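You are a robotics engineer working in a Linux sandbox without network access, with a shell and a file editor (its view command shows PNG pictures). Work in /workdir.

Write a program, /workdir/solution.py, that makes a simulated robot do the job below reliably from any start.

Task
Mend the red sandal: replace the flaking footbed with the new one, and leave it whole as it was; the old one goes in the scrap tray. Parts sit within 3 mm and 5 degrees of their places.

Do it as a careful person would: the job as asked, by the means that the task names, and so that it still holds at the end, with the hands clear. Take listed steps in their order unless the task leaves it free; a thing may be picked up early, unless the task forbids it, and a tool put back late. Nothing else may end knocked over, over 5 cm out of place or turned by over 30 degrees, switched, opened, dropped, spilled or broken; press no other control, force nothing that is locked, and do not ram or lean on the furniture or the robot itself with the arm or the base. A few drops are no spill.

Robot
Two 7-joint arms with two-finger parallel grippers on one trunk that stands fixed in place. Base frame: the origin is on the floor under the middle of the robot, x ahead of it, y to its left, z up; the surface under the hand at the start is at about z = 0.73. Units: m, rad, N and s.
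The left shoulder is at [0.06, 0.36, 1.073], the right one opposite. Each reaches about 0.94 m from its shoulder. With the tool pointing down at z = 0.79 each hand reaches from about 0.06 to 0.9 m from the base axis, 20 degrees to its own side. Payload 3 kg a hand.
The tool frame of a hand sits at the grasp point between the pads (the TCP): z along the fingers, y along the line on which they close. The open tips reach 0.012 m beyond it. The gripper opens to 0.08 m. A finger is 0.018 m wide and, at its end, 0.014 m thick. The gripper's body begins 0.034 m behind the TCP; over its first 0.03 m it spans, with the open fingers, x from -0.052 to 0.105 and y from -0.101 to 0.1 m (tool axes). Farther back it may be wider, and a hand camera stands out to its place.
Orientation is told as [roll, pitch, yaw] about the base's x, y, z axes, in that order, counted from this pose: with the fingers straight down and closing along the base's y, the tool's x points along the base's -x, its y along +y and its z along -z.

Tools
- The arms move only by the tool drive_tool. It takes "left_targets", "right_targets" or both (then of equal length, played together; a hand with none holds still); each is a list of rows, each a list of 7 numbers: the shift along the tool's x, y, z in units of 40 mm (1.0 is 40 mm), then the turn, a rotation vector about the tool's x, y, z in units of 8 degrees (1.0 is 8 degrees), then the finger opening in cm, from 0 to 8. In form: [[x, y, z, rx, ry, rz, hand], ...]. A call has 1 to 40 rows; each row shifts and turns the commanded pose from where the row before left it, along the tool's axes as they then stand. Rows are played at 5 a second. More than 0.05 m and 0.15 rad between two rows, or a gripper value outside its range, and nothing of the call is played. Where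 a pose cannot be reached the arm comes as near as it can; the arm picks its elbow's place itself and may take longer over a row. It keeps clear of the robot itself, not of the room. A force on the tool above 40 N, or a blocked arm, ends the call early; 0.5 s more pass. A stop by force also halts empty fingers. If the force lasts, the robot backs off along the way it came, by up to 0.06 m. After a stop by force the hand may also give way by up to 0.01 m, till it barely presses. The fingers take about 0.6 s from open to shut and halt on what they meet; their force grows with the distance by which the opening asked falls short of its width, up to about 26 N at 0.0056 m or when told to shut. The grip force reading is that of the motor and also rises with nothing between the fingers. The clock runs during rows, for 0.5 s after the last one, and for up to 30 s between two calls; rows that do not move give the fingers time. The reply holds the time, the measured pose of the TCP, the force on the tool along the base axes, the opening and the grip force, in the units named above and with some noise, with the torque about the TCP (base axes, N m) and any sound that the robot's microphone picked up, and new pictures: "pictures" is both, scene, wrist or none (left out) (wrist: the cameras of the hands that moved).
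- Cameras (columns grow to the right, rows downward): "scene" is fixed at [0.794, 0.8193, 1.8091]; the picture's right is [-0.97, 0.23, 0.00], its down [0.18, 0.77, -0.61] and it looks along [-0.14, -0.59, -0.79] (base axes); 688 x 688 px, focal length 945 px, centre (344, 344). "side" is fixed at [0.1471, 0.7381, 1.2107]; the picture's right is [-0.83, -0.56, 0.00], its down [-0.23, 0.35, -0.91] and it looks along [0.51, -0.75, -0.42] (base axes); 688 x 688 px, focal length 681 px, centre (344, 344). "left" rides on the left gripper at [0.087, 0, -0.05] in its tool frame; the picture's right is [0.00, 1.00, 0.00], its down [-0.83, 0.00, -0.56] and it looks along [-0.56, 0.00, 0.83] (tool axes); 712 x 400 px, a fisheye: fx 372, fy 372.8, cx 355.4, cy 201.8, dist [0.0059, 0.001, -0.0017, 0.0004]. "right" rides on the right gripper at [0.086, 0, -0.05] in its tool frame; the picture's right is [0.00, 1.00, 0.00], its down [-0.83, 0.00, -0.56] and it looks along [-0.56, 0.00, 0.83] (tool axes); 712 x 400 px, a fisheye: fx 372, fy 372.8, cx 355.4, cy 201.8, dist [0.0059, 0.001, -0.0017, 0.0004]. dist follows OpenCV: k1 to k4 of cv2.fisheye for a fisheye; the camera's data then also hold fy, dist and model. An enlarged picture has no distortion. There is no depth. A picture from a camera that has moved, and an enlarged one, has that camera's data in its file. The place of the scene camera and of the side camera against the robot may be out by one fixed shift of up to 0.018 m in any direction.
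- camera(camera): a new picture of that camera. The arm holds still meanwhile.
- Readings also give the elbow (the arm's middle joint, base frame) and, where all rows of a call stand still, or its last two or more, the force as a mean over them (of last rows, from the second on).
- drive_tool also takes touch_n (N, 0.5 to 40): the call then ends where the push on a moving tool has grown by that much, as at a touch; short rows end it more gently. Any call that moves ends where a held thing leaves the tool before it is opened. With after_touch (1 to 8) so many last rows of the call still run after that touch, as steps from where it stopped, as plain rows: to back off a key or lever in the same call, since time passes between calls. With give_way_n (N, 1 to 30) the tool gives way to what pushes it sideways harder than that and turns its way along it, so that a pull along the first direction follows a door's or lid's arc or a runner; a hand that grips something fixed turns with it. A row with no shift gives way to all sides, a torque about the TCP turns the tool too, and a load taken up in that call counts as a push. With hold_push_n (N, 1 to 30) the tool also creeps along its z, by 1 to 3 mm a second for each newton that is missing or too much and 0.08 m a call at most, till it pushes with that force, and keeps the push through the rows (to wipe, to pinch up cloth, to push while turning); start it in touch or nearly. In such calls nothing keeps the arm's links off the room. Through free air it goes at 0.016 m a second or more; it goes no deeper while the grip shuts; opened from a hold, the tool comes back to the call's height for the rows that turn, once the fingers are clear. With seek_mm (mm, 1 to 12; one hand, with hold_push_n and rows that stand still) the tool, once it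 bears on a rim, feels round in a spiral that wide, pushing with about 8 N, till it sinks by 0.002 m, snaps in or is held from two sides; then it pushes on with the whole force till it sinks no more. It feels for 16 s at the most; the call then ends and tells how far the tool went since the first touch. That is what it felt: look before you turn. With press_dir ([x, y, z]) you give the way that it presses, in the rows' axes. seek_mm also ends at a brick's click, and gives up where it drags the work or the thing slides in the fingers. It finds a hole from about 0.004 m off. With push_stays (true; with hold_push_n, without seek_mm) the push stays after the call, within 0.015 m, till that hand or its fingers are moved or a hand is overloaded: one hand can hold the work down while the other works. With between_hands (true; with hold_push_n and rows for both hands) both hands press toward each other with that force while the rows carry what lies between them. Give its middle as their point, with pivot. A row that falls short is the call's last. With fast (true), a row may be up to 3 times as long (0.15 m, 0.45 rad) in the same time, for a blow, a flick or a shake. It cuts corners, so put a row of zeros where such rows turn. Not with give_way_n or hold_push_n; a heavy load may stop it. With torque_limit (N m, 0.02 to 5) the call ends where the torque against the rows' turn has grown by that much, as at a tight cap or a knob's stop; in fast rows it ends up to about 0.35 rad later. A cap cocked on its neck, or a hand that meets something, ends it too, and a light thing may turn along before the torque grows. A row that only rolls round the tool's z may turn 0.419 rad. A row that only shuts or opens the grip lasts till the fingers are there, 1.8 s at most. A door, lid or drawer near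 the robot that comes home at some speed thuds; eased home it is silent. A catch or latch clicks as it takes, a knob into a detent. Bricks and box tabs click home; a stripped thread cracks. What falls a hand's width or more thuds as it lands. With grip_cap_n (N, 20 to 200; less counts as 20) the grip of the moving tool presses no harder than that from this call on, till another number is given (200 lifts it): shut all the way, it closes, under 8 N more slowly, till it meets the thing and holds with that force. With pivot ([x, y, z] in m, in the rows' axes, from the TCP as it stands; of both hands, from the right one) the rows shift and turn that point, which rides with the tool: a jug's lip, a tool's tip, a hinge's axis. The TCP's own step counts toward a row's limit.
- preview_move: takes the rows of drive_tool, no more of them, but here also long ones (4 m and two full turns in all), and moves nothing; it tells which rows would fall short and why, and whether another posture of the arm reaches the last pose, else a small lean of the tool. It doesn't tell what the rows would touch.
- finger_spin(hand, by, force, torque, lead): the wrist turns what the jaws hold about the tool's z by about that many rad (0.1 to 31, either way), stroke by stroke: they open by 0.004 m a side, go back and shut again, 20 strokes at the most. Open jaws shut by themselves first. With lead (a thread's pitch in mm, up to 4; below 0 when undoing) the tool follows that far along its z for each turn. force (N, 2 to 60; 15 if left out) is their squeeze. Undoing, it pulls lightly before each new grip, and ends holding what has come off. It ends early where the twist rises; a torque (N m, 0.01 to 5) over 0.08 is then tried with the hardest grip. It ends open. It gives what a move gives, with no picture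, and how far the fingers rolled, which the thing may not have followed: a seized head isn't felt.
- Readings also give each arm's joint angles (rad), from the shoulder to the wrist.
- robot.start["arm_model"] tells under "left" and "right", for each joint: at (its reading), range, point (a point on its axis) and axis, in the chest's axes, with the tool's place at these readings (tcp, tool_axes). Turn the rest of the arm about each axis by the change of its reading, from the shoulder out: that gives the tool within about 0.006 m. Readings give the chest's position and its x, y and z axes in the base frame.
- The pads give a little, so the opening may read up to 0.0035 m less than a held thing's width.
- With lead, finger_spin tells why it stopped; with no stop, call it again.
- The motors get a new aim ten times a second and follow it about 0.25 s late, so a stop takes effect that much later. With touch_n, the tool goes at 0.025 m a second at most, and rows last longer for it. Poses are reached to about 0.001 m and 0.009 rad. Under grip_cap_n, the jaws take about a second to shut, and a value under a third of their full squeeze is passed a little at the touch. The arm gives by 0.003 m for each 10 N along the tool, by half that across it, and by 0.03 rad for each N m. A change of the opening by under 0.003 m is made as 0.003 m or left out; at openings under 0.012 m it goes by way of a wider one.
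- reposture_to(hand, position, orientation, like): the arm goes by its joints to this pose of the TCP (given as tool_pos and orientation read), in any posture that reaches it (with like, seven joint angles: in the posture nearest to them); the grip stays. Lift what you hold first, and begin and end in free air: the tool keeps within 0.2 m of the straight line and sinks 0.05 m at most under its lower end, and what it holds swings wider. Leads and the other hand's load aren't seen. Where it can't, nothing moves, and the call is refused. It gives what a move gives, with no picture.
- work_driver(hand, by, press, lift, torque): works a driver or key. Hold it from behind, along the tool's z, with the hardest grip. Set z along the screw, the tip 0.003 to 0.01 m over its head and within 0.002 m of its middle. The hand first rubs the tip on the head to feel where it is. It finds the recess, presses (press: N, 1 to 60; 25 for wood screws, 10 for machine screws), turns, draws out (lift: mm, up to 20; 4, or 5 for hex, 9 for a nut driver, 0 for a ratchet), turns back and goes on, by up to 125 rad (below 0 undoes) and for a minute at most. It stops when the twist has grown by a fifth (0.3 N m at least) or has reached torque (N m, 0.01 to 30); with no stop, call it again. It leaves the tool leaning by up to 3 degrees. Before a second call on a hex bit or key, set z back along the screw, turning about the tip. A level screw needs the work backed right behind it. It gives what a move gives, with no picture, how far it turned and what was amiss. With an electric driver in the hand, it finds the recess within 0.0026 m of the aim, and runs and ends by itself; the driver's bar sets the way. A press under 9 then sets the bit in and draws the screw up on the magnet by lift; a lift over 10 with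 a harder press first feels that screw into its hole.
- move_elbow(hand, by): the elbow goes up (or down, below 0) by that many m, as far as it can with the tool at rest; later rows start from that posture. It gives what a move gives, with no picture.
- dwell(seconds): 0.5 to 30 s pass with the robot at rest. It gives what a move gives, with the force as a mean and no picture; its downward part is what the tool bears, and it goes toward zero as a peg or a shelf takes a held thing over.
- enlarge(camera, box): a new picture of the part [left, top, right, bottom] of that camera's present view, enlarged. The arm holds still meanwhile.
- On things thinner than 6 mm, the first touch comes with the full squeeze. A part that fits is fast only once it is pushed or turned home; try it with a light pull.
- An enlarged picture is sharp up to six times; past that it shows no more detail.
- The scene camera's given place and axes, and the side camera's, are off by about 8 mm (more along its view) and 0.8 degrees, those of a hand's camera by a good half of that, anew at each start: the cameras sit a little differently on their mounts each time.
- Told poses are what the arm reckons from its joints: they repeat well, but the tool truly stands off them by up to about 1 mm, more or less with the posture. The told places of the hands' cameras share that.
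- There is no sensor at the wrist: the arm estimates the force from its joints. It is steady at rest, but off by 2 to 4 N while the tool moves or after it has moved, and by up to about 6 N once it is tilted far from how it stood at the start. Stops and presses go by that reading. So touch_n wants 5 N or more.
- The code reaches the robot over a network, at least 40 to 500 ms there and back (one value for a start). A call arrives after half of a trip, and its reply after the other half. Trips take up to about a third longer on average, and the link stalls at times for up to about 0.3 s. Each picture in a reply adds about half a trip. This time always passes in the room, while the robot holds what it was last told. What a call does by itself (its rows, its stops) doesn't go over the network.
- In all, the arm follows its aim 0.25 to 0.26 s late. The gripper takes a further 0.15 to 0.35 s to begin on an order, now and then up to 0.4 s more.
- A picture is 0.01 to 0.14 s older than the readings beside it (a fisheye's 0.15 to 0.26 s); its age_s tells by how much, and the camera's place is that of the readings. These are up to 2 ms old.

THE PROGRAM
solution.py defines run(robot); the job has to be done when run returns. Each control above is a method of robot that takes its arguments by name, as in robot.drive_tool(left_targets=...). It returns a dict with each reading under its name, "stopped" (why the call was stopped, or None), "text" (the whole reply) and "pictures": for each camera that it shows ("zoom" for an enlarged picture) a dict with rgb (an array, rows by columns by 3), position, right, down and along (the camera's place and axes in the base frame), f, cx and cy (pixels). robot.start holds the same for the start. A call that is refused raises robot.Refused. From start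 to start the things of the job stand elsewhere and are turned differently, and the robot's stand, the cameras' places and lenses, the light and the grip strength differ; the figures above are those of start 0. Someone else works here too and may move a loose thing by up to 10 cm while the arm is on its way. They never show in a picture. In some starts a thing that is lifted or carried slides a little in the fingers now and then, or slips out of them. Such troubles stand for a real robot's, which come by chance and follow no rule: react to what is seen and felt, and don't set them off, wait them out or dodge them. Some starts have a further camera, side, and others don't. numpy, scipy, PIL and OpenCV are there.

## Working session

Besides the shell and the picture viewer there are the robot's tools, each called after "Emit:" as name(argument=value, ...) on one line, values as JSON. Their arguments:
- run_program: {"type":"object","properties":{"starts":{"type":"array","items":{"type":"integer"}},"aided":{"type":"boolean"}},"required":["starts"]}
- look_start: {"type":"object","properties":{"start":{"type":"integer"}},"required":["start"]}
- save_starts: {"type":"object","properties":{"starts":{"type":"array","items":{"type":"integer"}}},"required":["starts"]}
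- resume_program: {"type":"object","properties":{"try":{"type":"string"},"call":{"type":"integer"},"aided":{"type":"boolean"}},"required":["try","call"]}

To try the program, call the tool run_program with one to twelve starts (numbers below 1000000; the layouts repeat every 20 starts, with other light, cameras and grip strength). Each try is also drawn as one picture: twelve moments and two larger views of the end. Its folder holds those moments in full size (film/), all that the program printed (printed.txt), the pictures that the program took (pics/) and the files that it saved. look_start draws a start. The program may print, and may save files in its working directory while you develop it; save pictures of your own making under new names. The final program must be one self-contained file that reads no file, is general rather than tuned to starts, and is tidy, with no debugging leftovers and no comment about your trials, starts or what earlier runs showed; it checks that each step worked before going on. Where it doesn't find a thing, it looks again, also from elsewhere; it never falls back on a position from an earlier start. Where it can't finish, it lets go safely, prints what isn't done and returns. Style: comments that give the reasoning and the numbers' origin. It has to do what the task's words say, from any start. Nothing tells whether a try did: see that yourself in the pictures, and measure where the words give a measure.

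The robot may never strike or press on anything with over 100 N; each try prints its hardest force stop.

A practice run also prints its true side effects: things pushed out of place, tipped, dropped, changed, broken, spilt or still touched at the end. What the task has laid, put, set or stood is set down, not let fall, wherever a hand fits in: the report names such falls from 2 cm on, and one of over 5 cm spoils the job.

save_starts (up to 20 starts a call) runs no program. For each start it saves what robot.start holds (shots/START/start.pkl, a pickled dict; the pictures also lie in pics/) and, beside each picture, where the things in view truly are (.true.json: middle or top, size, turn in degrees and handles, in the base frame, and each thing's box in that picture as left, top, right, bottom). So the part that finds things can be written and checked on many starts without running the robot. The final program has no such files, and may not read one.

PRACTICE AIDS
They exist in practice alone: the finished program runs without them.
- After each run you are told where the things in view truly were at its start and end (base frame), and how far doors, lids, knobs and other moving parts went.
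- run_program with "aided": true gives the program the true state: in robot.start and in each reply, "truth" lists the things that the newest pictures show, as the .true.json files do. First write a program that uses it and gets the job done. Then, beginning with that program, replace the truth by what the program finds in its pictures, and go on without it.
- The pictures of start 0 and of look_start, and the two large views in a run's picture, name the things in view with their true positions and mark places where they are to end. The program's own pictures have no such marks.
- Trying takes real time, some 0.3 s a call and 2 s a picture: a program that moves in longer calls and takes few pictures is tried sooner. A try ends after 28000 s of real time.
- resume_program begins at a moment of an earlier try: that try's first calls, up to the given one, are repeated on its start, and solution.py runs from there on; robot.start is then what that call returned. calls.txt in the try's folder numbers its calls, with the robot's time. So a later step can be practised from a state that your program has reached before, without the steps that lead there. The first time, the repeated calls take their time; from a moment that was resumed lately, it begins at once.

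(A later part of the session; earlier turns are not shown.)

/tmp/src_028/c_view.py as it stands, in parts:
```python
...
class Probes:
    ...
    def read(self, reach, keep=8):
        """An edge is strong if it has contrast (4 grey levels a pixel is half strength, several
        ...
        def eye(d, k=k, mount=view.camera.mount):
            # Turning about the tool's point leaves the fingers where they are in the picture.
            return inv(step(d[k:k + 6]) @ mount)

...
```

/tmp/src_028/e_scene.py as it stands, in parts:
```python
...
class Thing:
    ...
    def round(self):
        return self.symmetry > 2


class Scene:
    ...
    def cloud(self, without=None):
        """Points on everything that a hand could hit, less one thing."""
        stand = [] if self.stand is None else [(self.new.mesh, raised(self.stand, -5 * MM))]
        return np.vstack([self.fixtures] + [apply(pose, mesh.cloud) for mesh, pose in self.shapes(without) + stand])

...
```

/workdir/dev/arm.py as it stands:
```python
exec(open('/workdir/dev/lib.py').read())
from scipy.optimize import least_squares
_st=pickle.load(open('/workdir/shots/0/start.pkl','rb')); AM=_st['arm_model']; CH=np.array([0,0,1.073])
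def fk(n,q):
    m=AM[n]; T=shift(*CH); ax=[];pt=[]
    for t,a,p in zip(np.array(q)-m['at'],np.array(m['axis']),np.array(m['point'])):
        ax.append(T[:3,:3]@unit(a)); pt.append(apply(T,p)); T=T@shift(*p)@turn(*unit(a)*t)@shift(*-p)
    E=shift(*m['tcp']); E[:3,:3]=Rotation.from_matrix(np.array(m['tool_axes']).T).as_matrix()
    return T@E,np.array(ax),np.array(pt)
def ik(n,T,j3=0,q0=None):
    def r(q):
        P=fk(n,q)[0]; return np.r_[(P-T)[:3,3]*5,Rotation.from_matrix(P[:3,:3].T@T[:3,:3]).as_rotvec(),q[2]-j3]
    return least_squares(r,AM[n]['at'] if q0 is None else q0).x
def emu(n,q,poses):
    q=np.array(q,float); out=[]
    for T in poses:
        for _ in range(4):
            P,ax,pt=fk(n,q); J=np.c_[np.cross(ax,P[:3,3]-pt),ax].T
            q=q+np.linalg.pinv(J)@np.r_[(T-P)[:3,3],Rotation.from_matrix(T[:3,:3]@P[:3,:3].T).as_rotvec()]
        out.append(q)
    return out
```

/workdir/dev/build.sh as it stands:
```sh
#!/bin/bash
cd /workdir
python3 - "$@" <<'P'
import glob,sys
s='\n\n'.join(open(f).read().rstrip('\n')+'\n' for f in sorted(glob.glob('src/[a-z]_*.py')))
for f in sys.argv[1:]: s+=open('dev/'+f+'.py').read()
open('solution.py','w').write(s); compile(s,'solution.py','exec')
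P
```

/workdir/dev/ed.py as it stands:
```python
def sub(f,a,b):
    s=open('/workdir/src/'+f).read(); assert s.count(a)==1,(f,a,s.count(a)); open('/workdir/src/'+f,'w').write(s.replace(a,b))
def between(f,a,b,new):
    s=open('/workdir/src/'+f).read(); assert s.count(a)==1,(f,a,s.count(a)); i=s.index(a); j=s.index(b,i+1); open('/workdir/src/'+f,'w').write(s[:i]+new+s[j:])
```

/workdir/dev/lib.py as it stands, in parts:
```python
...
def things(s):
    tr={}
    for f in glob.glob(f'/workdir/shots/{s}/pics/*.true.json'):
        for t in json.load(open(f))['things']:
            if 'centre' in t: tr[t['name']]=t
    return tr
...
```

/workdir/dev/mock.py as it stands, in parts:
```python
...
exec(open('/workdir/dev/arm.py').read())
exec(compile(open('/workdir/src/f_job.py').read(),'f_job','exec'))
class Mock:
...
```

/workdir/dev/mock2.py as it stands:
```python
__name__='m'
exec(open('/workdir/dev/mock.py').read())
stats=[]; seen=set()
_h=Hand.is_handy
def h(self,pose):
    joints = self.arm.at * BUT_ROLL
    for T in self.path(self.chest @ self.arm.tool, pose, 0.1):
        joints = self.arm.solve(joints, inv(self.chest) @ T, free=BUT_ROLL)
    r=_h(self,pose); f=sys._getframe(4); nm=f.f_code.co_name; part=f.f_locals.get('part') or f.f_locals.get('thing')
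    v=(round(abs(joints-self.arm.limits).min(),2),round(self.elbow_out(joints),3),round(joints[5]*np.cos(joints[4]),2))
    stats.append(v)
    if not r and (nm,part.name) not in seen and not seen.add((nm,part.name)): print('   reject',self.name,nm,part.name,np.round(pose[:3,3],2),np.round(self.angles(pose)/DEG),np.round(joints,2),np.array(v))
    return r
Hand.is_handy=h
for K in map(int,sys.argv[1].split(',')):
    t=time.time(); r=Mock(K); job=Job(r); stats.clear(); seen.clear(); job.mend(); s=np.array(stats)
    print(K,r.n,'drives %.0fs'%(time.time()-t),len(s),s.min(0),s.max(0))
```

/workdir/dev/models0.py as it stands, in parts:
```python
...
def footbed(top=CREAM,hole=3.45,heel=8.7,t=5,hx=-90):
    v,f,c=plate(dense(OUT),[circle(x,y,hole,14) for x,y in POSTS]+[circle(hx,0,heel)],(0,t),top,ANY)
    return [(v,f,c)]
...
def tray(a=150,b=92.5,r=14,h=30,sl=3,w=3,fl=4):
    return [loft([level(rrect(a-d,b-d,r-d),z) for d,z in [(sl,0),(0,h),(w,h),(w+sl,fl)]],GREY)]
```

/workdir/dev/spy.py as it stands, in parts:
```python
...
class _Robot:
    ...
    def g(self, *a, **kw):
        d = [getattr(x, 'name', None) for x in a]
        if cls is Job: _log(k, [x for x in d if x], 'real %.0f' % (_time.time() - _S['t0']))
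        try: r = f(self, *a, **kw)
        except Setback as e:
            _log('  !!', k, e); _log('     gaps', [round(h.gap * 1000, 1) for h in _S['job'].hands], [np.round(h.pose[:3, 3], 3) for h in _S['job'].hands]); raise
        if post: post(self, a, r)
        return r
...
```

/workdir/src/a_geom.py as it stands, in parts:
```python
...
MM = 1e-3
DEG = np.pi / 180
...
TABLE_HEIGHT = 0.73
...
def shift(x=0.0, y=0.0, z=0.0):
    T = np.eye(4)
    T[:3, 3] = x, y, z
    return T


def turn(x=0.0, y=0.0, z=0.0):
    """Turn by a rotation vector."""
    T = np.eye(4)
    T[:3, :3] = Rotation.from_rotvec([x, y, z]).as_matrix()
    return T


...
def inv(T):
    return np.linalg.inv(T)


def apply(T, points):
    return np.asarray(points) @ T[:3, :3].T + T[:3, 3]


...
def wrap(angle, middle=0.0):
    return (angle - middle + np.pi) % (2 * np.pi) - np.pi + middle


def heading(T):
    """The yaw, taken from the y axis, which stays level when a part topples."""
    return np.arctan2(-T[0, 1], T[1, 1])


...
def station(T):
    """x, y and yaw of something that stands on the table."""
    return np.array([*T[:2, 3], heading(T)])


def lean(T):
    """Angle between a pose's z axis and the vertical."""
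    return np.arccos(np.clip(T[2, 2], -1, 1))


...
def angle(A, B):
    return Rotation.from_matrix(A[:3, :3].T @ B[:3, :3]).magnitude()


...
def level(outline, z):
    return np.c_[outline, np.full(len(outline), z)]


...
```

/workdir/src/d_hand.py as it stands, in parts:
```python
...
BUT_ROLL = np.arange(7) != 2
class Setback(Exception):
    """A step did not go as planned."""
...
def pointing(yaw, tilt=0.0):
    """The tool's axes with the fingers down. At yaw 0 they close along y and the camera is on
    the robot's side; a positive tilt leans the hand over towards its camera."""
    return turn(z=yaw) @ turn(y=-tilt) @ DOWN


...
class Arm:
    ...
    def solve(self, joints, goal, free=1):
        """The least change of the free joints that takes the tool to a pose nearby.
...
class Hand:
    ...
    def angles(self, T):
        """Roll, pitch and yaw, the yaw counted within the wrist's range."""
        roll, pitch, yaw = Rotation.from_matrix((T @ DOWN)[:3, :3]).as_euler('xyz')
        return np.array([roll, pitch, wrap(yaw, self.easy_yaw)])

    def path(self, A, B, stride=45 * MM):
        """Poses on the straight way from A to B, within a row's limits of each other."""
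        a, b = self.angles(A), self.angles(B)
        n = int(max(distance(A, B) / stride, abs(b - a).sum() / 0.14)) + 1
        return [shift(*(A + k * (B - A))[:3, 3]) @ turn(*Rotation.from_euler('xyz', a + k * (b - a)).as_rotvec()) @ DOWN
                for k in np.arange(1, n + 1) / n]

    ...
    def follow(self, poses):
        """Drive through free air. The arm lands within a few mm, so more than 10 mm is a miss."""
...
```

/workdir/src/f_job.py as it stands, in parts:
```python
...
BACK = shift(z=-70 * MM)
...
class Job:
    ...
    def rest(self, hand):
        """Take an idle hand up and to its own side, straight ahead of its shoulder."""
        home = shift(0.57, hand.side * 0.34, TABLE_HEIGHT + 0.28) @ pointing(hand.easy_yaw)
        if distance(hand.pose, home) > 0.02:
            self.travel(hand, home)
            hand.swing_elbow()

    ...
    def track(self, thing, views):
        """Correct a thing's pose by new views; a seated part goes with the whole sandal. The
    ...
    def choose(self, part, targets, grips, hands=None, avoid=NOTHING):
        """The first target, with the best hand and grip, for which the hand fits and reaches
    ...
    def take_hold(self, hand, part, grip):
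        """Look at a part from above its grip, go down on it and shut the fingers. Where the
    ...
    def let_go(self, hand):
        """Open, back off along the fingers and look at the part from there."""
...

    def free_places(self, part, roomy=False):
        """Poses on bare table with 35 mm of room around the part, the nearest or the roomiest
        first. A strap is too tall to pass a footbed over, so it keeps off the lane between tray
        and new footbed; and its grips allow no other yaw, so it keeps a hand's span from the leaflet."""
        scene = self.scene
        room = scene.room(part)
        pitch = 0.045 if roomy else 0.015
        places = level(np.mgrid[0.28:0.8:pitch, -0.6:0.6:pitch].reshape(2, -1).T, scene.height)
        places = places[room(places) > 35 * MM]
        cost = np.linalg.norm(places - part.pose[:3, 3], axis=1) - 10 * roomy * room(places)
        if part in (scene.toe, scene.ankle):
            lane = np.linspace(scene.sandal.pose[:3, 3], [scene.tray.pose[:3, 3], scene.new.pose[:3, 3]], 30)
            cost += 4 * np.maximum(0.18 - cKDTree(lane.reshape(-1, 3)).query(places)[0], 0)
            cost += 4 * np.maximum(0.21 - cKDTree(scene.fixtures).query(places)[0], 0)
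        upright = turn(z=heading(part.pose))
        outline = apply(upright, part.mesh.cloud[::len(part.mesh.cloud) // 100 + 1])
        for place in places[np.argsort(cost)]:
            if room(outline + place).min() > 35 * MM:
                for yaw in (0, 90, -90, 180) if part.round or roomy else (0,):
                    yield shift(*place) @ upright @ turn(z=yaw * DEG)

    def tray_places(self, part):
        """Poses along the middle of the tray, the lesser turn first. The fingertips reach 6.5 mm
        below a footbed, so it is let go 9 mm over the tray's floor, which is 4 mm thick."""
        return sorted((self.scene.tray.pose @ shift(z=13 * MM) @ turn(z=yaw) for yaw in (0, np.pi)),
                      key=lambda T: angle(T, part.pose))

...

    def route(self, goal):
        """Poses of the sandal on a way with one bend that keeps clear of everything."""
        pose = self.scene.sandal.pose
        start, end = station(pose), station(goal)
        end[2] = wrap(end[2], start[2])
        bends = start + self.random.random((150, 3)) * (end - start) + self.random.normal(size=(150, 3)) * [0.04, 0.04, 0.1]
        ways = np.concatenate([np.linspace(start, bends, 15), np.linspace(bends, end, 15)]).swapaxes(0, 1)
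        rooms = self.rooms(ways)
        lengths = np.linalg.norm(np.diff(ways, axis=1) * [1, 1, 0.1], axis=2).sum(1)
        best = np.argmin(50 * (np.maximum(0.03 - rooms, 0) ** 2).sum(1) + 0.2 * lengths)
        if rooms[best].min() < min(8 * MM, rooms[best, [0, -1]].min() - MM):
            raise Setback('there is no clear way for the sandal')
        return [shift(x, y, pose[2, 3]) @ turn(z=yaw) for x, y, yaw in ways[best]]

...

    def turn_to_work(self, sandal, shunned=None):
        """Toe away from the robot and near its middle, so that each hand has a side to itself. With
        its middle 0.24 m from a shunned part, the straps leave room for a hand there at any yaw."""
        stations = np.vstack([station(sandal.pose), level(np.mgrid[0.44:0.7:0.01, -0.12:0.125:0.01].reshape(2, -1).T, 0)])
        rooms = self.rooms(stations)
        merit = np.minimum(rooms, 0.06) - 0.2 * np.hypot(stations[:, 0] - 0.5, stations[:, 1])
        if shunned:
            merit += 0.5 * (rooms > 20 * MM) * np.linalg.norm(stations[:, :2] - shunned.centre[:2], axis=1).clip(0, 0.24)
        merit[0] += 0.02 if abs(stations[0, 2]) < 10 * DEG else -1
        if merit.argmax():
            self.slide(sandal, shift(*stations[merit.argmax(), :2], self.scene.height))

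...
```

```bash
cd /workdir; python3 - <<'P'
exec(open('dev/ed.py').read())
between('f_job.py','    def free_places','    def tray_places','''    def free_places(self, part, roomy=False):
        """Poses on bare table with 35 mm of room around the part, the nearest first. Or the roomiest,
        others each time and facing along x, the way in which a hand is freest to lean."""
        scene = self.scene
        room = scene.room(part)
        pitch = 0.045 if roomy else 0.015
        places = level(np.mgrid[0.28:0.8:pitch, -0.6:0.6:pitch].reshape(2, -1).T, scene.height)
        places = places[room(places) > 35 * MM]
        cost = np.linalg.norm(places - part.pose[:3, 3], axis=1)
        if roomy:
            cost += 0.2 * self.random.random(len(places)) - 10 * room(places)
        if part in (scene.toe, scene.ankle):
            # A strap is too tall to pass a footbed over, so it keeps off the lane between tray and
            # new footbed; and its grips allow no other yaw, so it keeps a hand's span from the leaflet.
            lane = np.linspace(scene.sandal.pose[:3, 3], [scene.tray.pose[:3, 3], scene.new.pose[:3, 3]], 30)
            cost += 4 * np.maximum(0.18 - cKDTree(lane.reshape(-1, 3)).query(places)[0], 0)
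            cost += 4 * np.maximum(0.21 - cKDTree(scene.fixtures).query(places)[0], 0)
        quarters = np.array([0, 90, -90, 180]) * DEG
        yaws = quarters[[0, 3, 1, 2]] if roomy else heading(part.pose) + quarters[:4 if part.round else 1]
        outline = part.mesh.cloud[::len(part.mesh.cloud) // 100 + 1]
        poses = (shift(*place) @ turn(z=yaw) for place in places[np.argsort(cost)] for yaw in yaws)
        return (T for T in poses if room(apply(T, outline)).min() > 35 * MM)

''')
between('f_job.py','    def route','    def turn_to_work','''    def route(self, goal, swing):
        """Poses of the sandal on a way with one bend that keeps clear of everything, while it
        turns by an angle. The way is the best of 150 drawn by chance."""
        pose = self.scene.sandal.pose
        start, end = station(pose), np.r_[goal[:2, 3], heading(pose) + swing]
        bends = start + self.random.random((150, 3)) * (end - start) + self.random.normal(size=(150, 3)) * [0.04, 0.04, 0.1]
        ways = np.concatenate([np.linspace(start, bends, 15), np.linspace(bends, end, 15)]).swapaxes(0, 1)
        rooms = self.rooms(ways)
        lengths = np.linalg.norm(np.diff(ways, axis=1) * [1, 1, 0.1], axis=2).sum(1)
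        best = np.argmin(50 * (np.maximum(0.03 - rooms, 0) ** 2).sum(1) + 0.2 * lengths)
        if rooms[best].min() < min(8 * MM, rooms[best, [0, -1]].min() - MM):
            raise Setback('there is no clear way for the sandal')
        return [shift(x, y, pose[2, 3]) @ turn(z=yaw) for x, y, yaw in ways[best]]

    def slide(self, sandal, goal):
        """Guide the sandal over the table without lifting it. It turns the way round that suits
        the wrist, and in two grips if the turn is too long for one."""
        swing, targets = wrap(heading(goal) - heading(sandal.pose)), [goal]
        if abs(swing) > 90 * DEG:
            targets.append(next(T for T in self.route(goal, swing) if angle(T, sandal.pose) > abs(swing) / 2))
        hand, grip, target = self.choose(sandal, targets, sandal.grips)
        self.take_hold(hand, sandal, grip)
        swing = hand.angles(target @ inv(hand.hold))[2] - hand.angles(hand.pose)[2]
        stages = [hand.pose] + [T @ inv(hand.hold) for T in self.route(target, swing)]
        hand.follow([T for A, B in zip(stages, stages[1:]) for T in hand.path(A, B, 12 * MM)])
        self.track(sandal, self.let_go(hand))
        if target is not goal:
            self.slide(sandal, goal)

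''')
P
cat > /tmp/h.py <<'P'
import sys; sys.argv=['x']; __name__='m'
exec(open('/workdir/dev/mock.py').read())
r=Mock(3); job=Job(r)
def val(self,pose):
    joints = self.arm.at * BUT_ROLL
    for T in self.path(self.chest @ self.arm.tool, pose, 0.1):
        joints = self.arm.solve(joints, inv(self.chest) @ T, free=BUT_ROLL)
    return round(np.min([joints - self.arm.limits[0], self.arm.limits[1] - joints]),2)
for k in range(20):
    t=things(k); S=t['red sandal sole']; P0=shift(*S['centre'][:2],0.73)@turn(z=S['yaw']*DEG); P1=shift(0.5,0,0.73)
    print(k,np.round(station(P0)/[1,1,DEG],2),[(h.name[0],float(min(val(h,P@g@B) for P in (P0,P1) for B in (BACK,np.eye(4)))),round((h.angles(P1@g)[2]-h.angles(P0@g)[2])/DEG)) for h in job.hands for g in job.scene.sandal.grips])
P
python3 /tmp/h.py
```

```text
0 [ 6.1e-01  7.0e-02 -9.2e+01] [('l', -0.12, 92), ('l', 1.03, 92), ('r', 0.99, 92), ('r', -0.12, -268)]
1 [ 6.10e-01 -7.00e-02 -1.03e+02] [('l', -0.12, 103), ('l', 0.81, 103), ('r', 0.96, 103), ('r', -0.12, -257)]
2 [ 6.10e-01  1.10e-01 -1.21e+02] [('l', -0.12, 121), ('l', 0.48, 121), ('r', 0.86, 121), ('r', -0.12, -239)]
3 [  0.67   0.09 -90.  ] [('l', -0.12, 90), ('l', 0.92, 90), ('r', 0.81, 90), ('r', -0.12, -270)]
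4 [  0.55  -0.09 -63.  ] [('l', -0.12, 63), ('l', 0.86, 63), ('r', 0.85, 63), ('r', -0.12, -297)]
5 [ 6.9e-01 -4.0e-02 -5.5e+01] [('l', -0.12, 55), ('l', 0.48, 55), ('r', 0.85, 55), ('r', -0.12, -305)]
6 [ 5.0e-01  2.0e-02 -9.5e+01] [('l', -0.12, 95), ('l', 0.95, 95), ('r', 0.81, 95), ('r', -0.12, -265)]
7 [ 5.50e-01 -1.00e-01 -1.27e+02] [('l', -0.12, 127), ('l', 0.69, 127), ('r', 0.64, 127), ('r', -0.12, -233)]
8 [  0.44   0.11 -47.  ] [('l', -0.12, 47), ('l', 0.67, 47), ('r', 1.01, 47), ('r', -0.12, -313)]
9 [ 5.5e-01  1.0e-02 -5.5e+01] [('l', -0.12, 55), ('l', 1.01, 55), ('r', 1.05, 55), ('r', -0.12, -305)]
10 [ 5.00e-01  5.00e-02 -1.12e+02] [('l', -0.12, 112), ('l', 0.83, 112), ('r', 0.83, 112), ('r', -0.12, -248)]
11 [ 4.7e-01 -3.0e-02 -1.4e+02] [('l', -0.12, 140), ('l', 0.48, 140), ('r', 0.53, 140), ('r', -0.12, -220)]
12 [ 6.10e-01  1.00e-02 -1.24e+02] [('l', -0.12, 124), ('l', 0.56, 124), ('r', 0.93, 124), ('r', -0.12, -236)]
13 [ 6.7e-01  3.0e-02 -6.1e+01] [('l', -0.12, 61), ('l', 0.78, 61), ('r', 0.84, 61), ('r', -0.12, -299)]
14 [ 7.30e-01  6.00e-02 -1.41e+02] [('l', -0.12, 141), ('l', 0.11, 141), ('r', 0.64, 141), ('r', -0.12, -219)]
15 [ 5.9e-01  9.0e-02 -1.6e+02] [('l', -0.12, 160), ('l', -0.39, -200), ('r', 0.13, 160), ('r', -0.12, -200)]
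16 [ 6.5e-01 -1.0e-02 -7.2e+01] [('l', -0.12, 72), ('l', 0.76, 72), ('r', 0.96, 72), ('r', -0.12, -288)]
17 [ 5.3e-01  4.0e-02 -1.1e+02] [('l', -0.12, 110), ('l', 0.84, 110), ('r', 0.9, 110), ('r', -0.12, -250)]
18 [ 5.3e-01  6.0e-02 -6.7e+01] [('l', -0.12, 67), ('l', 1.02, 67), ('r', 1.05, 67), ('r', -0.12, -293)]
19 [ 4.5e-01  8.0e-02 -1.1e+02] [('l', -0.12, 110), ('l', 0.63, 110), ('r', 0.77, 110), ('r', -0.12, -250)]
```

```bash
cd /workdir; (OMP_NUM_THREADS=1 python3 dev/mock2.py 11 | cut -c1-200 | tail -5) & OMP_NUM_THREADS=1 timeout 500 python3 dev/mock.py 2 60,130,200 | cut -c1-160 | tail -25; wait
cat > /tmp/plan3 <<'P'
{12:[('set_aside','right front','drop',0.15,1),('set_aside','toe','drop',0.3,1),('put_on','ankle','drop',0.5,1)],
15:[('set_aside','toe','drop',0.15,1),('put_on','ankle','drop',0.75,1)],
14:[('set_aside','left front','drop',0.2,1),('set_aside','right front','drop',0.2,1),('put_on','pad','drop',0.6,1)],
19:[('set_aside','left rear','drop',0.15,1),('set_aside','right rear','drop',0.15,1),('put_on','toe','drop',0.7,1)],
4:[('set_aside','right front','drop',0.2,1),('scrap','old','drop',0.8,1),('put_on','left front','drop',0.85,1)],
6:[('set_aside','left front','drop',0.15,1),('set_aside','ankle','drop',0.35,1),('put_on','right front','drop',0.85,1)],
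}
P
python3 dev/mkfault.py /tmp/plan3; dev/build.sh spy fault
```

```text
Done.
11 243 drives 29s 78 [ 0.25  -0.161  0.09 ] [ 1.07  -0.016  1.16 ]
     put left the left rear cap [0.475 0.09  0.732] -90 0
     put left the left front cap [0.58  0.105 0.732] -90 0
   fault at 60 move let_go
Setback: the left hand was stopped (fault).
     put left the left front cap [0.58  0.105 0.732] -90 0
     put right the right rear cap [ 0.475 -0.09   0.732] 180 0
     put right the right front cap [ 0.61  -0.075  0.732] 180 0
     put left the ankle strap [0.325 0.09  0.732] 0 0
   fault at 130 pick set_aside
Setback: the fingers missed the toe strap.
     put right the toe strap [ 0.34  -0.105  0.732] 0 0
     put left the heel pad [0.415 0.12  0.732] 0 0
     put right the old footbed [ 0.581 -0.231  0.745] 12 0
   fault at 200 move travel
Setback: the right hand was stopped (fault).
Done.
2 287 drives 30s tray y -0.23 [(np.float64(-0.385), [0.36, -0.11, 0.95]), (np.float64(-0.384), [0.36, -0.12, 0.95]), (np.float64(-0.378), 'repost')] 52 reposts 
```

Emit:
run_program(starts=[12,15,14,19,4,6], aided=true)

```text
start 12: the program ran to its end; ended at 1004 s after 634 calls; force stops 0; side effects: none; picture: runs/032_start12/film.png
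truly, at the start (base frame, m): red sandal sole middle [0.612, 0.008, 0.747], turned -124.0 degrees; new footbed middle [0.622, 0.29, 0.748], turned 0.0 degrees; heel pad middle [0.662, 0.083, 0.757], turned -124.0 degrees; toe strap middle [0.581, -0.038, 0.775], turned -124.0 degrees; ankle strap middle [0.656, 0.073, 0.786], turned -124.0 degrees; brass cap middle [0.533, -0.005, 0.763], turned -124.0 degrees; brass cap middle [0.63, -0.07, 0.763], turned -124.0 degrees; brass cap middle [0.605, 0.085, 0.763], turned -124.0 degrees; brass cap middle [0.686, 0.03, 0.763], turned -124.0 degrees; flaking footbed middle [0.612, 0.008, 0.751], turned -124.0 degrees; scrap tray top [0.585, -0.301, 0.734], turned -105.0 degrees; scrap tray middle [0.585, -0.301, 0.745], turned -105.0 degrees; leaflet middle [0.88, 0.05, 0.863], turned -89.0 degrees
truly, at the end (base frame, m): red sandal sole middle [0.612, 0.01, 0.747], turned -122.0 degrees; new footbed middle [0.612, 0.01, 0.751], turned -122.0 degrees; heel pad middle [0.659, 0.086, 0.757], turned -126.0 degrees; toe strap middle [0.583, -0.037, 0.775], turned -123.0 degrees; ankle strap middle [0.653, 0.076, 0.786], turned -121.0 degrees; brass cap middle [0.533, -0.006, 0.763], turned -100.0 degrees; brass cap middle [0.632, -0.068, 0.763], turned -123.0 degrees; brass cap middle [0.602, 0.087, 0.763], turned -123.0 degrees; brass cap middle [0.685, 0.034, 0.763], turned -121.0 degrees; flaking footbed middle [0.587, -0.3, 0.736], turned -15.0 degrees; scrap tray top [0.585, -0.301, 0.734], turned -105.0 degrees; scrap tray middle [0.585, -0.301, 0.745], turned -105.0 degrees
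Setback: induced slip.
Setback: induced slip.
Setback: induced slip.
Done.

start 15: the program ran to its end; ended at 948 s after 605 calls; force stops 0; side effects: none; picture: runs/032_start15/film.png
truly, at the start (base frame, m): red sandal sole middle [0.593, 0.087, 0.747], turned -160.0 degrees; new footbed middle [0.722, 0.29, 0.748], turned 0.0 degrees; heel pad middle [0.678, 0.118, 0.757], turned -160.0 degrees; toe strap middle [0.542, 0.068, 0.775], turned -160.0 degrees; ankle strap middle [0.667, 0.114, 0.786], turned -160.0 degrees; brass cap middle [0.522, 0.122, 0.763], turned -160.0 degrees; brass cap middle [0.562, 0.013, 0.763], turned -160.0 degrees; brass cap middle [0.633, 0.154, 0.763], turned -160.0 degrees; brass cap middle [0.667, 0.062, 0.763], turned -160.0 degrees; flaking footbed middle [0.594, 0.087, 0.751], turned -160.0 degrees; scrap tray top [0.668, -0.281, 0.734], turned -76.0 degrees; scrap tray middle [0.668, -0.281, 0.745], turned -76.0 degrees
truly, at the end (base frame, m): red sandal sole middle [0.593, 0.087, 0.747], turned -159.0 degrees; new footbed middle [0.593, 0.087, 0.751], turned -159.0 degrees; heel pad middle [0.676, 0.119, 0.757], turned -171.0 degrees; toe strap middle [0.542, 0.067, 0.775], turned -160.0 degrees; ankle strap middle [0.665, 0.115, 0.786], turned -159.0 degrees; brass cap middle [0.521, 0.121, 0.763], turned -158.0 degrees; brass cap middle [0.562, 0.013, 0.763], turned -159.0 degrees; brass cap middle [0.632, 0.154, 0.763], turned -156.0 degrees; brass cap middle [0.667, 0.062, 0.763], turned -159.0 degrees; flaking footbed middle [0.667, -0.28, 0.736], turned 14.0 degrees; scrap tray top [0.668, -0.281, 0.734], turned -76.0 degrees; scrap tray middle [0.668, -0.281, 0.745], turned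 -76.0 degrees
Setback: induced slip.
Setback: induced slip.
Setback: the fingers missed the right rear cap.
Done.

start 14: the program ran to its end; ended at 450 s after 279 calls; force stops 0; side effects: rs cap1 is still touched; picture: runs/032_start14/film.png
truly, at the start (base frame, m): red sandal sole middle [0.728, 0.056, 0.747], turned -141.0 degrees; new footbed middle [0.722, 0.29, 0.748], turned 0.0 degrees; heel pad middle [0.798, 0.113, 0.757], turned -141.0 degrees; toe strap middle [0.685, 0.022, 0.775], turned -141.0 degrees; ankle strap middle [0.788, 0.105, 0.786], turned -141.0 degrees; brass cap middle [0.649, 0.067, 0.763], turned -141.0 degrees; brass cap middle [0.721, -0.023, 0.763], turned -141.0 degrees; brass cap middle [0.744, 0.132, 0.763], turned -141.0 degrees; brass cap middle [0.805, 0.056, 0.763], turned -141.0 degrees; flaking footbed middle [0.728, 0.056, 0.751], turned -141.0 degrees; scrap tray top [0.668, -0.255, 0.734], turned -71.0 degrees; scrap tray middle [0.668, -0.255, 0.745], turned -71.0 degrees
truly, at the end (base frame, m): red sandal sole middle [0.5, 0.002, 0.747], turned -1.0 degrees; new footbed middle [0.722, 0.29, 0.748], turned 0.0 degrees; heel pad middle [0.409, 0.004, 0.757], turned -8.0 degrees; toe strap middle [0.555, 0.001, 0.775], turned -1.0 degrees; ankle strap middle [0.422, 0.004, 0.786], turned -1.0 degrees; brass cap middle [0.553, -0.057, 0.763], turned -1.0 degrees; brass cap middle [0.584, 0.142, 1.017], turned 130.0 degrees; brass cap middle [0.439, -0.046, 0.763], turned -1.0 degrees; brass cap middle [0.445, 0.106, 0.736], turned -1.0 degrees; flaking footbed middle [0.499, 0.002, 0.751], turned -1.0 degrees; scrap tray top [0.668, -0.255, 0.734], turned -71.0 degrees
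Setback: induced slip.
Setback: the fingers missed the left front cap.
Setback: the right hand finds no clear way.
Setback: the right hand fell short.
Setback: the right hand fell short.
Setback: the right hand fell short.
Not done: take off the left front cap, take off the right rear cap, take off the right front cap, take off the ankle strap, take off the toe strap, take off the heel pad, throw out the old footbed, put on the new footbed, put on the heel pad, put on the toe strap, put on the ankle strap, put on the right front cap, put on the right rear cap, put on the left front cap, put on the left rear cap, put back the sandal

start 19: the program ran to its end; ended at 1618 s after 848 calls; force stops 0; side effects: none; picture: runs/032_start19/film.png
truly, at the start (base frame, m): red sandal sole middle [0.451, 0.081, 0.747], turned -110.0 degrees; new footbed middle [0.622, 0.34, 0.748], turned 0.0 degrees; heel pad middle [0.482, 0.165, 0.757], turned -110.0 degrees; toe strap middle [0.432, 0.029, 0.775], turned -110.0 degrees; ankle strap middle [0.478, 0.154, 0.786], turned -110.0 degrees; brass cap middle [0.378, 0.049, 0.763], turned -110.0 degrees; brass cap middle [0.487, 0.009, 0.763], turned -110.0 degrees; brass cap middle [0.426, 0.154, 0.763], turned -110.0 degrees; brass cap middle [0.518, 0.12, 0.763], turned -110.0 degrees; flaking footbed middle [0.451, 0.081, 0.751], turned -110.0 degrees; scrap tray top [0.617, -0.256, 0.734], turned -92.0 degrees; scrap tray middle [0.617, -0.256, 0.745], turned -92.0 degrees; leaflet middle [0.862, 0.083, 0.863], turned -88.0 degrees
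truly, at the end (base frame, m): red sandal sole middle [0.45, 0.081, 0.747], turned -109.0 degrees; new footbed middle [0.45, 0.081, 0.751], turned -109.0 degrees; heel pad middle [0.477, 0.166, 0.757], turned -120.0 degrees; toe strap middle [0.432, 0.029, 0.775], turned -109.0 degrees; ankle strap middle [0.474, 0.155, 0.786], turned -108.0 degrees; brass cap middle [0.377, 0.048, 0.763], turned -108.0 degrees; brass cap middle [0.487, 0.01, 0.763], turned -109.0 degrees; brass cap middle [0.423, 0.154, 0.763], turned 153.0 degrees; brass cap middle [0.516, 0.122, 0.763], turned -2.0 degrees; flaking footbed middle [0.616, -0.253, 0.736], turned -2.0 degrees; scrap tray top [0.617, -0.256, 0.734], turned -92.0 degrees; scrap tray middle [0.617, -0.256, 0.745], turned -92.0 degrees; leaflet middle [0.862, 0.083, 0.863], turned -88.0 degrees
Setback: induced slip.
Setback: induced slip.
Setback: the fingers missed the heel pad.
Setback: induced slip.
Done.

start 4: the program ran to its end; ended at 1600 s after 1024 calls; force stops 0; side effects: none; picture: runs/032_start4/film.png
truly, at the start (base frame, m): red sandal sole middle [0.548, -0.086, 0.747], turned -63.0 degrees; new footbed middle [0.622, 0.24, 0.748], turned 0.0 degrees; heel pad middle [0.507, -0.006, 0.757], turned -63.0 degrees; toe strap middle [0.573, -0.135, 0.775], turned -63.0 degrees; ankle strap middle [0.513, -0.016, 0.786], turned -63.0 degrees; brass cap middle [0.521, -0.161, 0.763], turned -63.0 degrees; brass cap middle [0.625, -0.108, 0.763], turned -63.0 degrees; brass cap middle [0.477, -0.054, 0.763], turned -63.0 degrees; brass cap middle [0.564, -0.01, 0.763], turned -63.0 degrees; flaking footbed middle [0.548, -0.086, 0.751], turned -63.0 degrees; scrap tray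 top [0.673, -0.357, 0.734], turned -87.0 degrees; leaflet middle [0.87, 0.044, 0.863], turned -89.0 degrees; scrap tray middle [0.673, -0.357, 0.745], turned -87.0 degrees
truly, at the end (base frame, m): red sandal sole middle [0.545, -0.086, 0.747], turned -61.0 degrees; new footbed middle [0.545, -0.086, 0.751], turned -61.0 degrees; heel pad middle [0.502, -0.008, 0.757], turned -62.0 degrees; toe strap middle [0.571, -0.135, 0.775], turned -62.0 degrees; ankle strap middle [0.507, -0.018, 0.786], turned -61.0 degrees; brass cap middle [0.52, -0.162, 0.763], turned 135.0 degrees; brass cap middle [0.622, -0.107, 0.763], turned -161.0 degrees; brass cap middle [0.473, -0.057, 0.763], turned -62.0 degrees; brass cap middle [0.56, -0.01, 0.763], turned -61.0 degrees; flaking footbed middle [0.672, -0.357, 0.736], turned 2.0 degrees; scrap tray top [0.673, -0.357, 0.734], turned -87.0 degrees; scrap tray middle [0.673, -0.357, 0.745], turned -87.0 degrees
Setback: induced slip.
Setback: induced slip.
Setback: induced slip.
Setback: the left front cap cannot be stood up.
Done.

start 6: the program ran to its end; ended at 1752 s after 1083 calls; force stops 0; side effects: none; picture: runs/032_start6/film.png
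truly, at the start (base frame, m): red sandal sole middle [0.502, 0.025, 0.747], turned -95.0 degrees; new footbed middle [0.622, 0.34, 0.748], turned 0.0 degrees; heel pad middle [0.51, 0.114, 0.757], turned -95.0 degrees; toe strap middle [0.498, -0.03, 0.775], turned -95.0 degrees; ankle strap middle [0.509, 0.102, 0.786], turned -95.0 degrees; brass cap middle [0.44, -0.025, 0.763], turned -95.0 degrees; brass cap middle [0.556, -0.035, 0.763], turned -95.0 degrees; brass cap middle [0.459, 0.089, 0.763], turned -95.0 degrees; brass cap middle [0.556, 0.08, 0.763], turned -95.0 degrees; flaking footbed middle [0.502, 0.025, 0.751], turned -95.0 degrees; scrap tray top [0.613, -0.249, 0.734], turned -101.0 degrees; scrap tray middle [0.613, -0.249, 0.745], turned -101.0 degrees; leaflet middle [0.875, 0.112, 0.863], turned -85.0 degrees
truly, at the end (base frame, m): red sandal sole middle [0.501, 0.023, 0.747], turned -92.0 degrees; new footbed middle [0.5, 0.023, 0.751], turned -92.0 degrees; heel pad middle [0.503, 0.113, 0.757], turned -103.0 degrees; toe strap middle [0.499, -0.032, 0.775], turned -93.0 degrees; ankle strap middle [0.503, 0.101, 0.786], turned -92.0 degrees; brass cap middle [0.44, -0.029, 0.763], turned 146.0 degrees; brass cap middle [0.556, -0.034, 0.763], turned 64.0 degrees; brass cap middle [0.454, 0.085, 0.763], turned -92.0 degrees; brass cap middle [0.552, 0.081, 0.763], turned -92.0 degrees; flaking footbed middle [0.612, -0.248, 0.736], turned -10.0 degrees; scrap tray top [0.613, -0.249, 0.734], turned -101.0 degrees; scrap tray middle [0.613, -0.249, 0.745], turned -101.0 degrees; leaflet middle [0.875, 0.112, 0.863], turned -85.0 degrees
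Setback: induced slip.
Setback: the right hand finds no clear way.
Setback: the fingers missed the left front cap.
Setback: induced slip.
Setback: induced slip.
Setback: the right front cap cannot be stood up.
Done.
```

```bash
cd /workdir; grep -v 'fit \|DETECT\|reposture\|gaps' runs/032_start14/spy.txt | awk '/FAULT \(/{c=1} c' | cut -c1-210 | grep -v 'real [0-9]*$' | head -60
```

```text
[100 172s] FAULT ('set_aside', 'left front', 'drop', 0.2, 1) [0.549 0.068 0.782]
[102 175s]   shut left gap 0.0 gf 32.1
[103 175s]    now [([0.553, -0.057, 0.763], -1.0, 0), ([0.541, 0.083, 0.736], 63.0, 180), ([0.439, -0.046, 0.763], -1.0, 0), ([0.445, 0.106, 0.736], -1.0, 0)]
[103 175s]   !! set_aside induced slip
[104 176s]   shut left gap 0.0 gf 32.4
[132 225s]   FOUND the left front cap [0.541 0.083 0.742] err [-0.4 -0.   0.4] yaw -93/63 tilt 180/180
[135 243s]   regrip by left [ -0. -25. -63.] -> [-0. 62. -0.] [0.466 0.21  0.756]
[141 253s]   creep left  at [0.538 0.086 0.746] [  0. -25. -63.] off [ 0.2 -0.8 -0.6] F 0.7
[143 256s]   shut left gap 0.0 gf 33.1
[143 256s]   !! regrip the fingers missed the left front cap
[143 256s]   !! make_way the fingers missed the left front cap
[143 256s]   !! recover the fingers missed the left front cap
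[175 304s]   FOUND the left front cap [0.594 0.111 0.742] err [-0.2  0.3  0.4] yaw 115/63 tilt 180/180
[176 304s]     preview: left hand would fall short: row 7 (row 7: the arm is stretched; short by 0.017 m and 0.0 rad; no clear posture reaches the last pose from here; it doe
[178 318s]   regrip by left [  0. -25. -65.] -> [-0. 62. 90.] [0.55  0.171 0.756]
[184 329s]   creep left  at [0.592 0.116 0.747] [  0. -25. -65.] off [-0.4  0.1  0.5] F -1.1
[185 330s]   shut left gap 12.5 gf 42.1
[190 344s]   creep left  at [0.55  0.174 0.755] [-0. 57. 90.] off [ 0.2 -0.9  0.1] F -0.5
[221 391s]   FOUND the left front cap [0.541 0.155 0.736] err [-2.7  0.9  1.9] yaw 165/138 tilt 66/130
[223 409s]   regrip by right [  2.  45. 166.] -> [  0. -21.   0.] [0.55  0.165 0.742]
[229 423s]   creep right  at [0.528 0.158 0.748] [  3.  45. 166.] off [ 1.2 -0.3  0.8] F 1.8
[231 425s]   shut right gap 11.9 gf 42.1
[232 428s]   !! regrip the right hand finds no clear way
[232 428s]   !! make_way the right hand finds no clear way
[232 428s]   !! recover the right hand finds no clear way
[233 429s]   shut right gap 11.9 gf 42.2
[235 429s]     ['right hand out of reach, approached as far as the arm can: row 7 (row 7: the arm would meet the other arm; short by 0.031 m and 0.0 rad)']
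[236 432s]     ['right hand out of reach, approached as far as the arm can: row 2 (row 2: the arm would meet the other arm; short by 0.029 m and 0.0 rad)']
[236 434s]   !! unload the right hand fell short
[236 434s]   !! recover the right hand fell short
[237 435s]   shut right gap 11.9 gf 41.6
[238 435s]     preview: right hand would fall short: row 1, 2 (row 1: the arm would meet the other arm; short by 0.01 m and 0.035 rad; another posture of the arm reaches the 
[239 435s]     preview: right hand would fall short: row 1, 2 (row 1: the arm would meet the other arm; short by 0.027 m and 0.122 rad; another posture of the arm reaches the
[240 435s]     preview: right hand would fall short: row 1, 2, 3, 4 (row 1: the arm would meet the other arm; short by 0.067 m and 0.838 rad; another posture of the arm reach
[241 435s]     preview: right hand would fall short: row 1, 2, 3, 4 (row 1: the arm would meet the other arm; short by 0.067 m and 0.838 rad; another posture of the arm reach
[242 435s]     preview: right hand would fall short: row 1, 2 (row 1: the arm would meet the other arm; short by 0.027 m and 0.122 rad; another posture of the arm reaches the
[243 435s]     preview: right hand would fall short: row 1, 2 (row 1: the arm would meet the other arm; short by 0.01 m and 0.035 rad; another posture of the arm reaches the 
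[244 435s]     preview: right hand would fall short: row 1, 2, 3, 4 (row 1: the arm would meet the other arm; short by 0.067 m and 0.838 rad; another posture of the arm reach
[245 435s]     preview: right hand would fall short: row 1, 2 (row 1: the arm would meet the other arm; short by 0.027 m and 0.122 rad; another posture of the arm reaches the
[246 435s]     preview: right hand would fall short: row 1, 2 (row 1: the arm would meet the other arm; short by 0.028 m and 0.122 rad; another posture of the arm reaches the
[247 435s]     preview: right hand would fall short: row 1, 2 (row 1: the arm would meet the other arm; short by 0.01 m and 0.035 rad; another posture of the arm reaches the 
[249 435s]     ['right hand out of reach, approached as far as the arm can: row 1 (row 1: the arm would meet the other arm; short by 0.039 m and 0.0 rad)']
[249 440s]   !! unload the right hand fell short
[249 440s]   !! recover the right hand fell short
[250 441s]   shut right gap 11.9 gf 42.2
[251 441s]     preview: right hand would fall short: row 1, 2 (row 1: the arm would meet the other arm; short by 0.01 m and 0.035 rad; another posture of the arm reaches the 
[252 441s]     preview: right hand would fall short: row 1, 2 (row 1: the arm would meet the other arm; short by 0.027 m and 0.122 rad; another posture of the arm reaches the
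[253 441s]     preview: right hand would fall short: row 1, 2, 3, 4 (row 1: the arm would meet the other arm; short by 0.067 m and 0.838 rad; another posture of the arm reach
[254 441s]     preview: right hand would fall short: row 1, 2, 3, 4 (row 1: the arm would meet the other arm; short by 0.067 m and 0.838 rad; another posture of the arm reach
[255 441s]     preview: right hand would fall short: row 1, 2 (row 1: the arm would meet the other arm; short by 0.027 m and 0.122 rad; another posture of the arm reaches the
[256 441s]     preview: right hand would fall short: row 1, 2 (row 1: the arm would meet the other arm; short by 0.01 m and 0.035 rad; another posture of the arm reaches the 
[257 441s]     preview: right hand would fall short: row 1, 2, 3, 4 (row 1: the arm would meet the other arm; short by 0.068 m and 0.838 rad; another posture of the arm reach
[258 441s]     preview: right hand would fall short: row 1, 2 (row 1: the arm would meet the other arm; short by 0.028 m and 0.122 rad; another posture of the arm reaches the
[259 441s]     preview: right hand would fall short: row 1, 2 (row 1: the arm would meet the other arm; short by 0.028 m and 0.122 rad; another posture of the arm reaches the
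[260 441s]     preview: right hand would fall short: row 1, 2 (row 1: the arm would meet the other arm; short by 0.01 m and 0.035 rad; another posture of the arm reaches the 
[262 441s]     ['right hand out of reach, approached as far as the arm can: row 1 (row 1: the arm would meet the other arm; short by 0.039 m and 0.0 rad)']
[262 444s]   !! unload the right hand fell short
[262 444s]   !! recover the right hand fell short
[263 445s]   shut right gap 11.9 gf 42.0
[264 445s]     preview: right hand would fall short: row 1, 2 (row 1: the arm would meet the other arm; short by 0.01 m and 0.035 rad; another posture of the arm reaches the 
```

```bash
cd /workdir; grep 'FOUND\|regrip by\|shut\|FAULT\|!! rec\|slide' runs/032_start4/spy.txt | awk '/FAULT \(.put_on/{c=1} c' | cut -c1-130 | grep -v 'gap 0.0'| head -28; echo;  grep 'FOUND\|regrip by\|shut\|FAULT\|!! rec\|slide' runs/032_start6/spy.txt | awk '/FAULT \(.put_on/{c=1} c' | cut -c1-130 | grep -v 'gap 0.0'| head -28
```

```text
[529 790s] FAULT ('put_on', 'left front', 'drop', 0.85, 1) [0.559 0.066 0.779]
[561 832s]   FOUND the left front cap [0.575 0.092 0.742] err [-0.2  0.4  0.8] yaw -138/-37 tilt 130/130
[562 832s]   regrip by left [   0.  -20. -138.] -> [  0. -20.  -0.] [0.68  0.075 0.754]
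[569 854s]   shut left gap 12.4 gf 27.9
[610 912s]   FOUND the left front cap [0.68  0.075 0.742] err [ 0.1 -0.   0.8] yaw 6/105 tilt 130/130
[610 912s] slide ['the sandal'] real 1422
[618 935s]   shut right gap 37.3 gf 28.2
[625 951s]   regrip by left [-0.  0.  6.] -> [ 0. -0. -0.] [0.68  0.075 0.754]
[631 961s]   shut left gap 12.2 gf 28.5
[667 1006s]   FOUND the left front cap [0.682 0.075 0.742] err [ 0.2 -0.2  0.8] yaw 3/103 tilt 130/130
[670 1024s]   regrip by right [ 0. -0.  3.] -> [ 0. -0.  0.] [ 0.635 -0.15   0.754]
[676 1034s]   shut right gap 12.2 gf 28.4
[713 1081s]   FOUND the left front cap [ 0.64  -0.152  0.742] err [-1.5 -1.8 -0.8] yaw -177/104 tilt 180/130
[716 1100s]   regrip by right [  0. -25.   3.] -> [ -0.  62. -90.] [ 0.685 -0.156  0.756]
[727 1115s]   shut right gap 12.4 gf 28.2
[765 1175s]   FOUND the left front cap [ 0.684 -0.144  0.742] err [-0.9 -1.3  0.2] yaw 81/19 tilt 180/180
[766 1175s]   regrip by right [ -0. -25. 141.] -> [  0.  62. -90.] [ 0.64  -0.156  0.756]
[773 1202s]   shut right gap 12.4 gf 28.2
[812 1262s]   FOUND the left front cap [ 0.632 -0.153  0.736] err [-1.4 -1.1  1.6] yaw -7/175 tilt 69/90
[813 1262s]   regrip by right [ -4. -25. 175.] -> [  0.  44. -90.] [ 0.64  -0.15   0.742]
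[820 1284s]   shut right gap 10.8 gf 28.0
[858 1338s]   FOUND the left front cap [ 0.645 -0.152  0.737] err [-1.7 -0.9 -0.1] yaw 176/-91 tilt 90/90
[858 1338s]   !! recover the left front cap cannot be stood up
[886 1388s]   FOUND the left front cap [ 0.646 -0.153  0.737] err [-1.3 -1.4 -0.1] yaw 176/-91 tilt 90/90
[887 1388s]   regrip by right [  0. -25.  -4.] -> [  0.  45. -90.] [ 0.64  -0.152  0.744]
[902 1417s]   shut right gap 12.4 gf 27.8
[947 1475s]   FOUND the left front cap [ 0.64  -0.154  0.73 ] err [-1.4 -2.3  0.1] yaw 84/106 tilt 0/0
[957 1506s]   shut right gap 12.7 gf 27.9

[811 1325s] FAULT ('put_on', 'right front', 'drop', 0.85, 1) [ 0.575 -0.081  0.78 ]
[845 1370s]   FOUND the right front cap [ 0.634 -0.119  0.737] err [ 1.4 -0.9  2.3] yaw -23/92 tilt 65/132
[845 1370s] slide ['the sandal'] real 2130
[852 1394s]   shut left gap 37.1 gf 40.8
[856 1405s]   !! recover the right front cap cannot be stood up
[885 1457s]   FOUND the right front cap [ 0.639 -0.121  0.743] err [ 0.5 -0.6 -0.3] yaw -38/92 tilt 180/132
[887 1471s]   regrip by left [  0. -25. -38.] -> [-0. 62. 90.] [ 0.685 -0.054  0.757]
[895 1484s]   shut left gap 12.6 gf 40.7
[932 1545s]   FOUND the right front cap [ 0.685 -0.054  0.731] err [-0.3  0.4  0.6] yaw -94/111 tilt 0/0
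[945 1575s]   shut right gap 12.6 gf 40.8
[977 1616s]   shut right gap 12.6 gf 41.3
[1007 1654s]   shut left gap 12.2 gf 40.7
[1042 1695s]   shut left gap 12.9 gf 41.4
[1062 1717s] slide ['the sandal'] real 2655
[1071 1733s]   shut right gap 37.1 gf 40.9
```

```bash
cd /workdir; python3 - <<'P'
exec(open('dev/ed.py').read())
sub('f_job.py','''        """Take an idle hand up and to its own side, straight ahead of its shoulder."""
        home = shift(0.57, hand.side * 0.34, TABLE_HEIGHT + 0.28) @ pointing(hand.easy_yaw)''','''        """Take an idle hand straight ahead of its shoulder, so high that the other's wrist fits under it."""
        home = shift(0.57, hand.side * 0.34, TABLE_HEIGHT + 0.43) @ pointing(hand.easy_yaw)''')
between('f_job.py','''        if part in (scene.toe, scene.ankle):
            # A strap is''','''        quarters =''','''        strap = part in (scene.toe, scene.ankle)
        if strap:
            # It is too tall to pass a footbed over, so it keeps off the lane between tray and new footbed.
            lane = np.linspace(scene.sandal.pose[:3, 3], [scene.tray.pose[:3, 3], scene.new.pose[:3, 3]], 30)
            cost += 4 * np.maximum(0.18 - cKDTree(lane.reshape(-1, 3)).query(places)[0], 0)
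        if strap or roomy:
            # A hand that has no choice of yaw needs its whole span between the part and the leaflet.
            cost += 4 * np.maximum(0.21 - cKDTree(scene.fixtures).query(places)[0], 0)
''')
P
for g in 0,1,2,3,4,5 6,7,8,9,10,11; do (OMP_NUM_THREADS=1 timeout 560 python3 dev/mock.py $g > /tmp/mock_$g.txt 2>&1 &) ; done; sleep 200; cat /tmp/mock_*.txt | sed 's/np.float64//g' | cut -c1-190 | grep -v Done| head -30
```

```text
0 252 drives 30s tray y -0.20 [((-0.382), [0.49, -0.25, 1.04]), ((-0.382), [0.53, -0.26, 1.07]), ((-0.381), [0.57, -0.31, 1.13])] 38 reposts 0 [((2.9), (0.27), (0.0), 'swing_elbow', 'slide')
1 244 drives 33s tray y -0.38 [((-0.384), [0.57, -0.32, 1.13]), ((-0.377), 'repost'), ((-0.376), [0.57, -0.34, 1.16])] 33 reposts 0 [((2.1), (0.31), (0.0), 'swing_elbow', 'pick'), ((2.2), (0
2 252 drives 33s tray y -0.23 [((-0.381), [0.49, -0.25, 1.05]), ((-0.379), [0.53, -0.26, 1.07]), ((-0.376), [0.57, -0.27, 1.11])] 38 reposts 0 [((2.3), (0.21), (0.0), 'swing_elbow', 'pick'),
3 245 drives 32s tray y -0.25 [((-0.382), [0.53, -0.26, 1.06]), ((-0.371), 'repost'), ((-0.371), [0.57, -0.34, 1.16])] 28 reposts 0 [((2.3), (0.26), (0.0), 'swing_elbow', 'get_bearings'), ((
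4 246 drives 25s tray y -0.36 [((-0.391), [0.47, -0.23, 1.05]), ((-0.383), [0.53, -0.26, 1.06]), ((-0.379), 'repost')] 37 reposts 0 [((2.8), (0.31), (0.0), 'swing_elbow', 'pick'), ((3.4), (0
5 245 drives 23s tray y -0.32 [((-0.377), [0.57, -0.34, 1.16]), ((-0.375), [0.57, -0.34, 1.16]), ((-0.371), [0.57, -0.34, 1.16])] 31 reposts 0 [((3.3), (0.27), (0.0), 'swing_elbow', 'slide')
6 252 drives 27s tray y -0.25 [((-0.38), [0.53, -0.26, 1.06]), ((-0.379), [0.51, -0.27, 1.06]), ((-0.378), [0.56, -0.28, 1.1])] 34 reposts 0 [((1.8), (0.3), (0.0), 'swing_elbow', 'pick'), ((
7 248 drives 38s tray y -0.37 [((-0.391), [0.47, -0.23, 1.05]), ((-0.383), [0.53, -0.26, 1.06]), ((-0.38), [0.54, -0.38, 0.75])] 36 reposts 0 [((2.8), (0.32), (0.0), 'swing_elbow', 'pick'), 
8 244 drives 26s tray y -0.22 [((-0.387), [0.46, -0.21, 1.04]), ((-0.38), [0.53, -0.26, 1.06]), ((-0.378), 'repost')] 30 reposts 0 [((3.3), (0.3), (0.0), 'swing_elbow', 'slide'), ((3.7), (0.
9 248 drives 30s tray y -0.33 [((-0.381), [0.49, -0.25, 1.04]), ((-0.373), [0.57, -0.34, 1.16]), ((-0.372), 'repost')] 34 reposts 0 [((2.1), (0.29), (0.0), 'swing_elbow', 'get_bearings'), ((
10 244 drives 25s tray y -0.22 [((-0.387), [0.46, -0.21, 1.04]), ((-0.38), [0.53, -0.26, 1.06]), ((-0.377), 'repost')] 33 reposts 0 [((2.3), (0.29), (0.0), 'swing_elbow', 'slide'), ((2.7), (
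11 247 drives 30s tray y -0.31 [((-0.391), [0.43, -0.18, 1.0]), ((-0.387), [0.5, -0.2, 1.01]), ((-0.383), [0.53, -0.26, 1.07])] 35 reposts 0 [((2.4), (0.25), (0.0), 'swing_elbow', 'pick'), (
```

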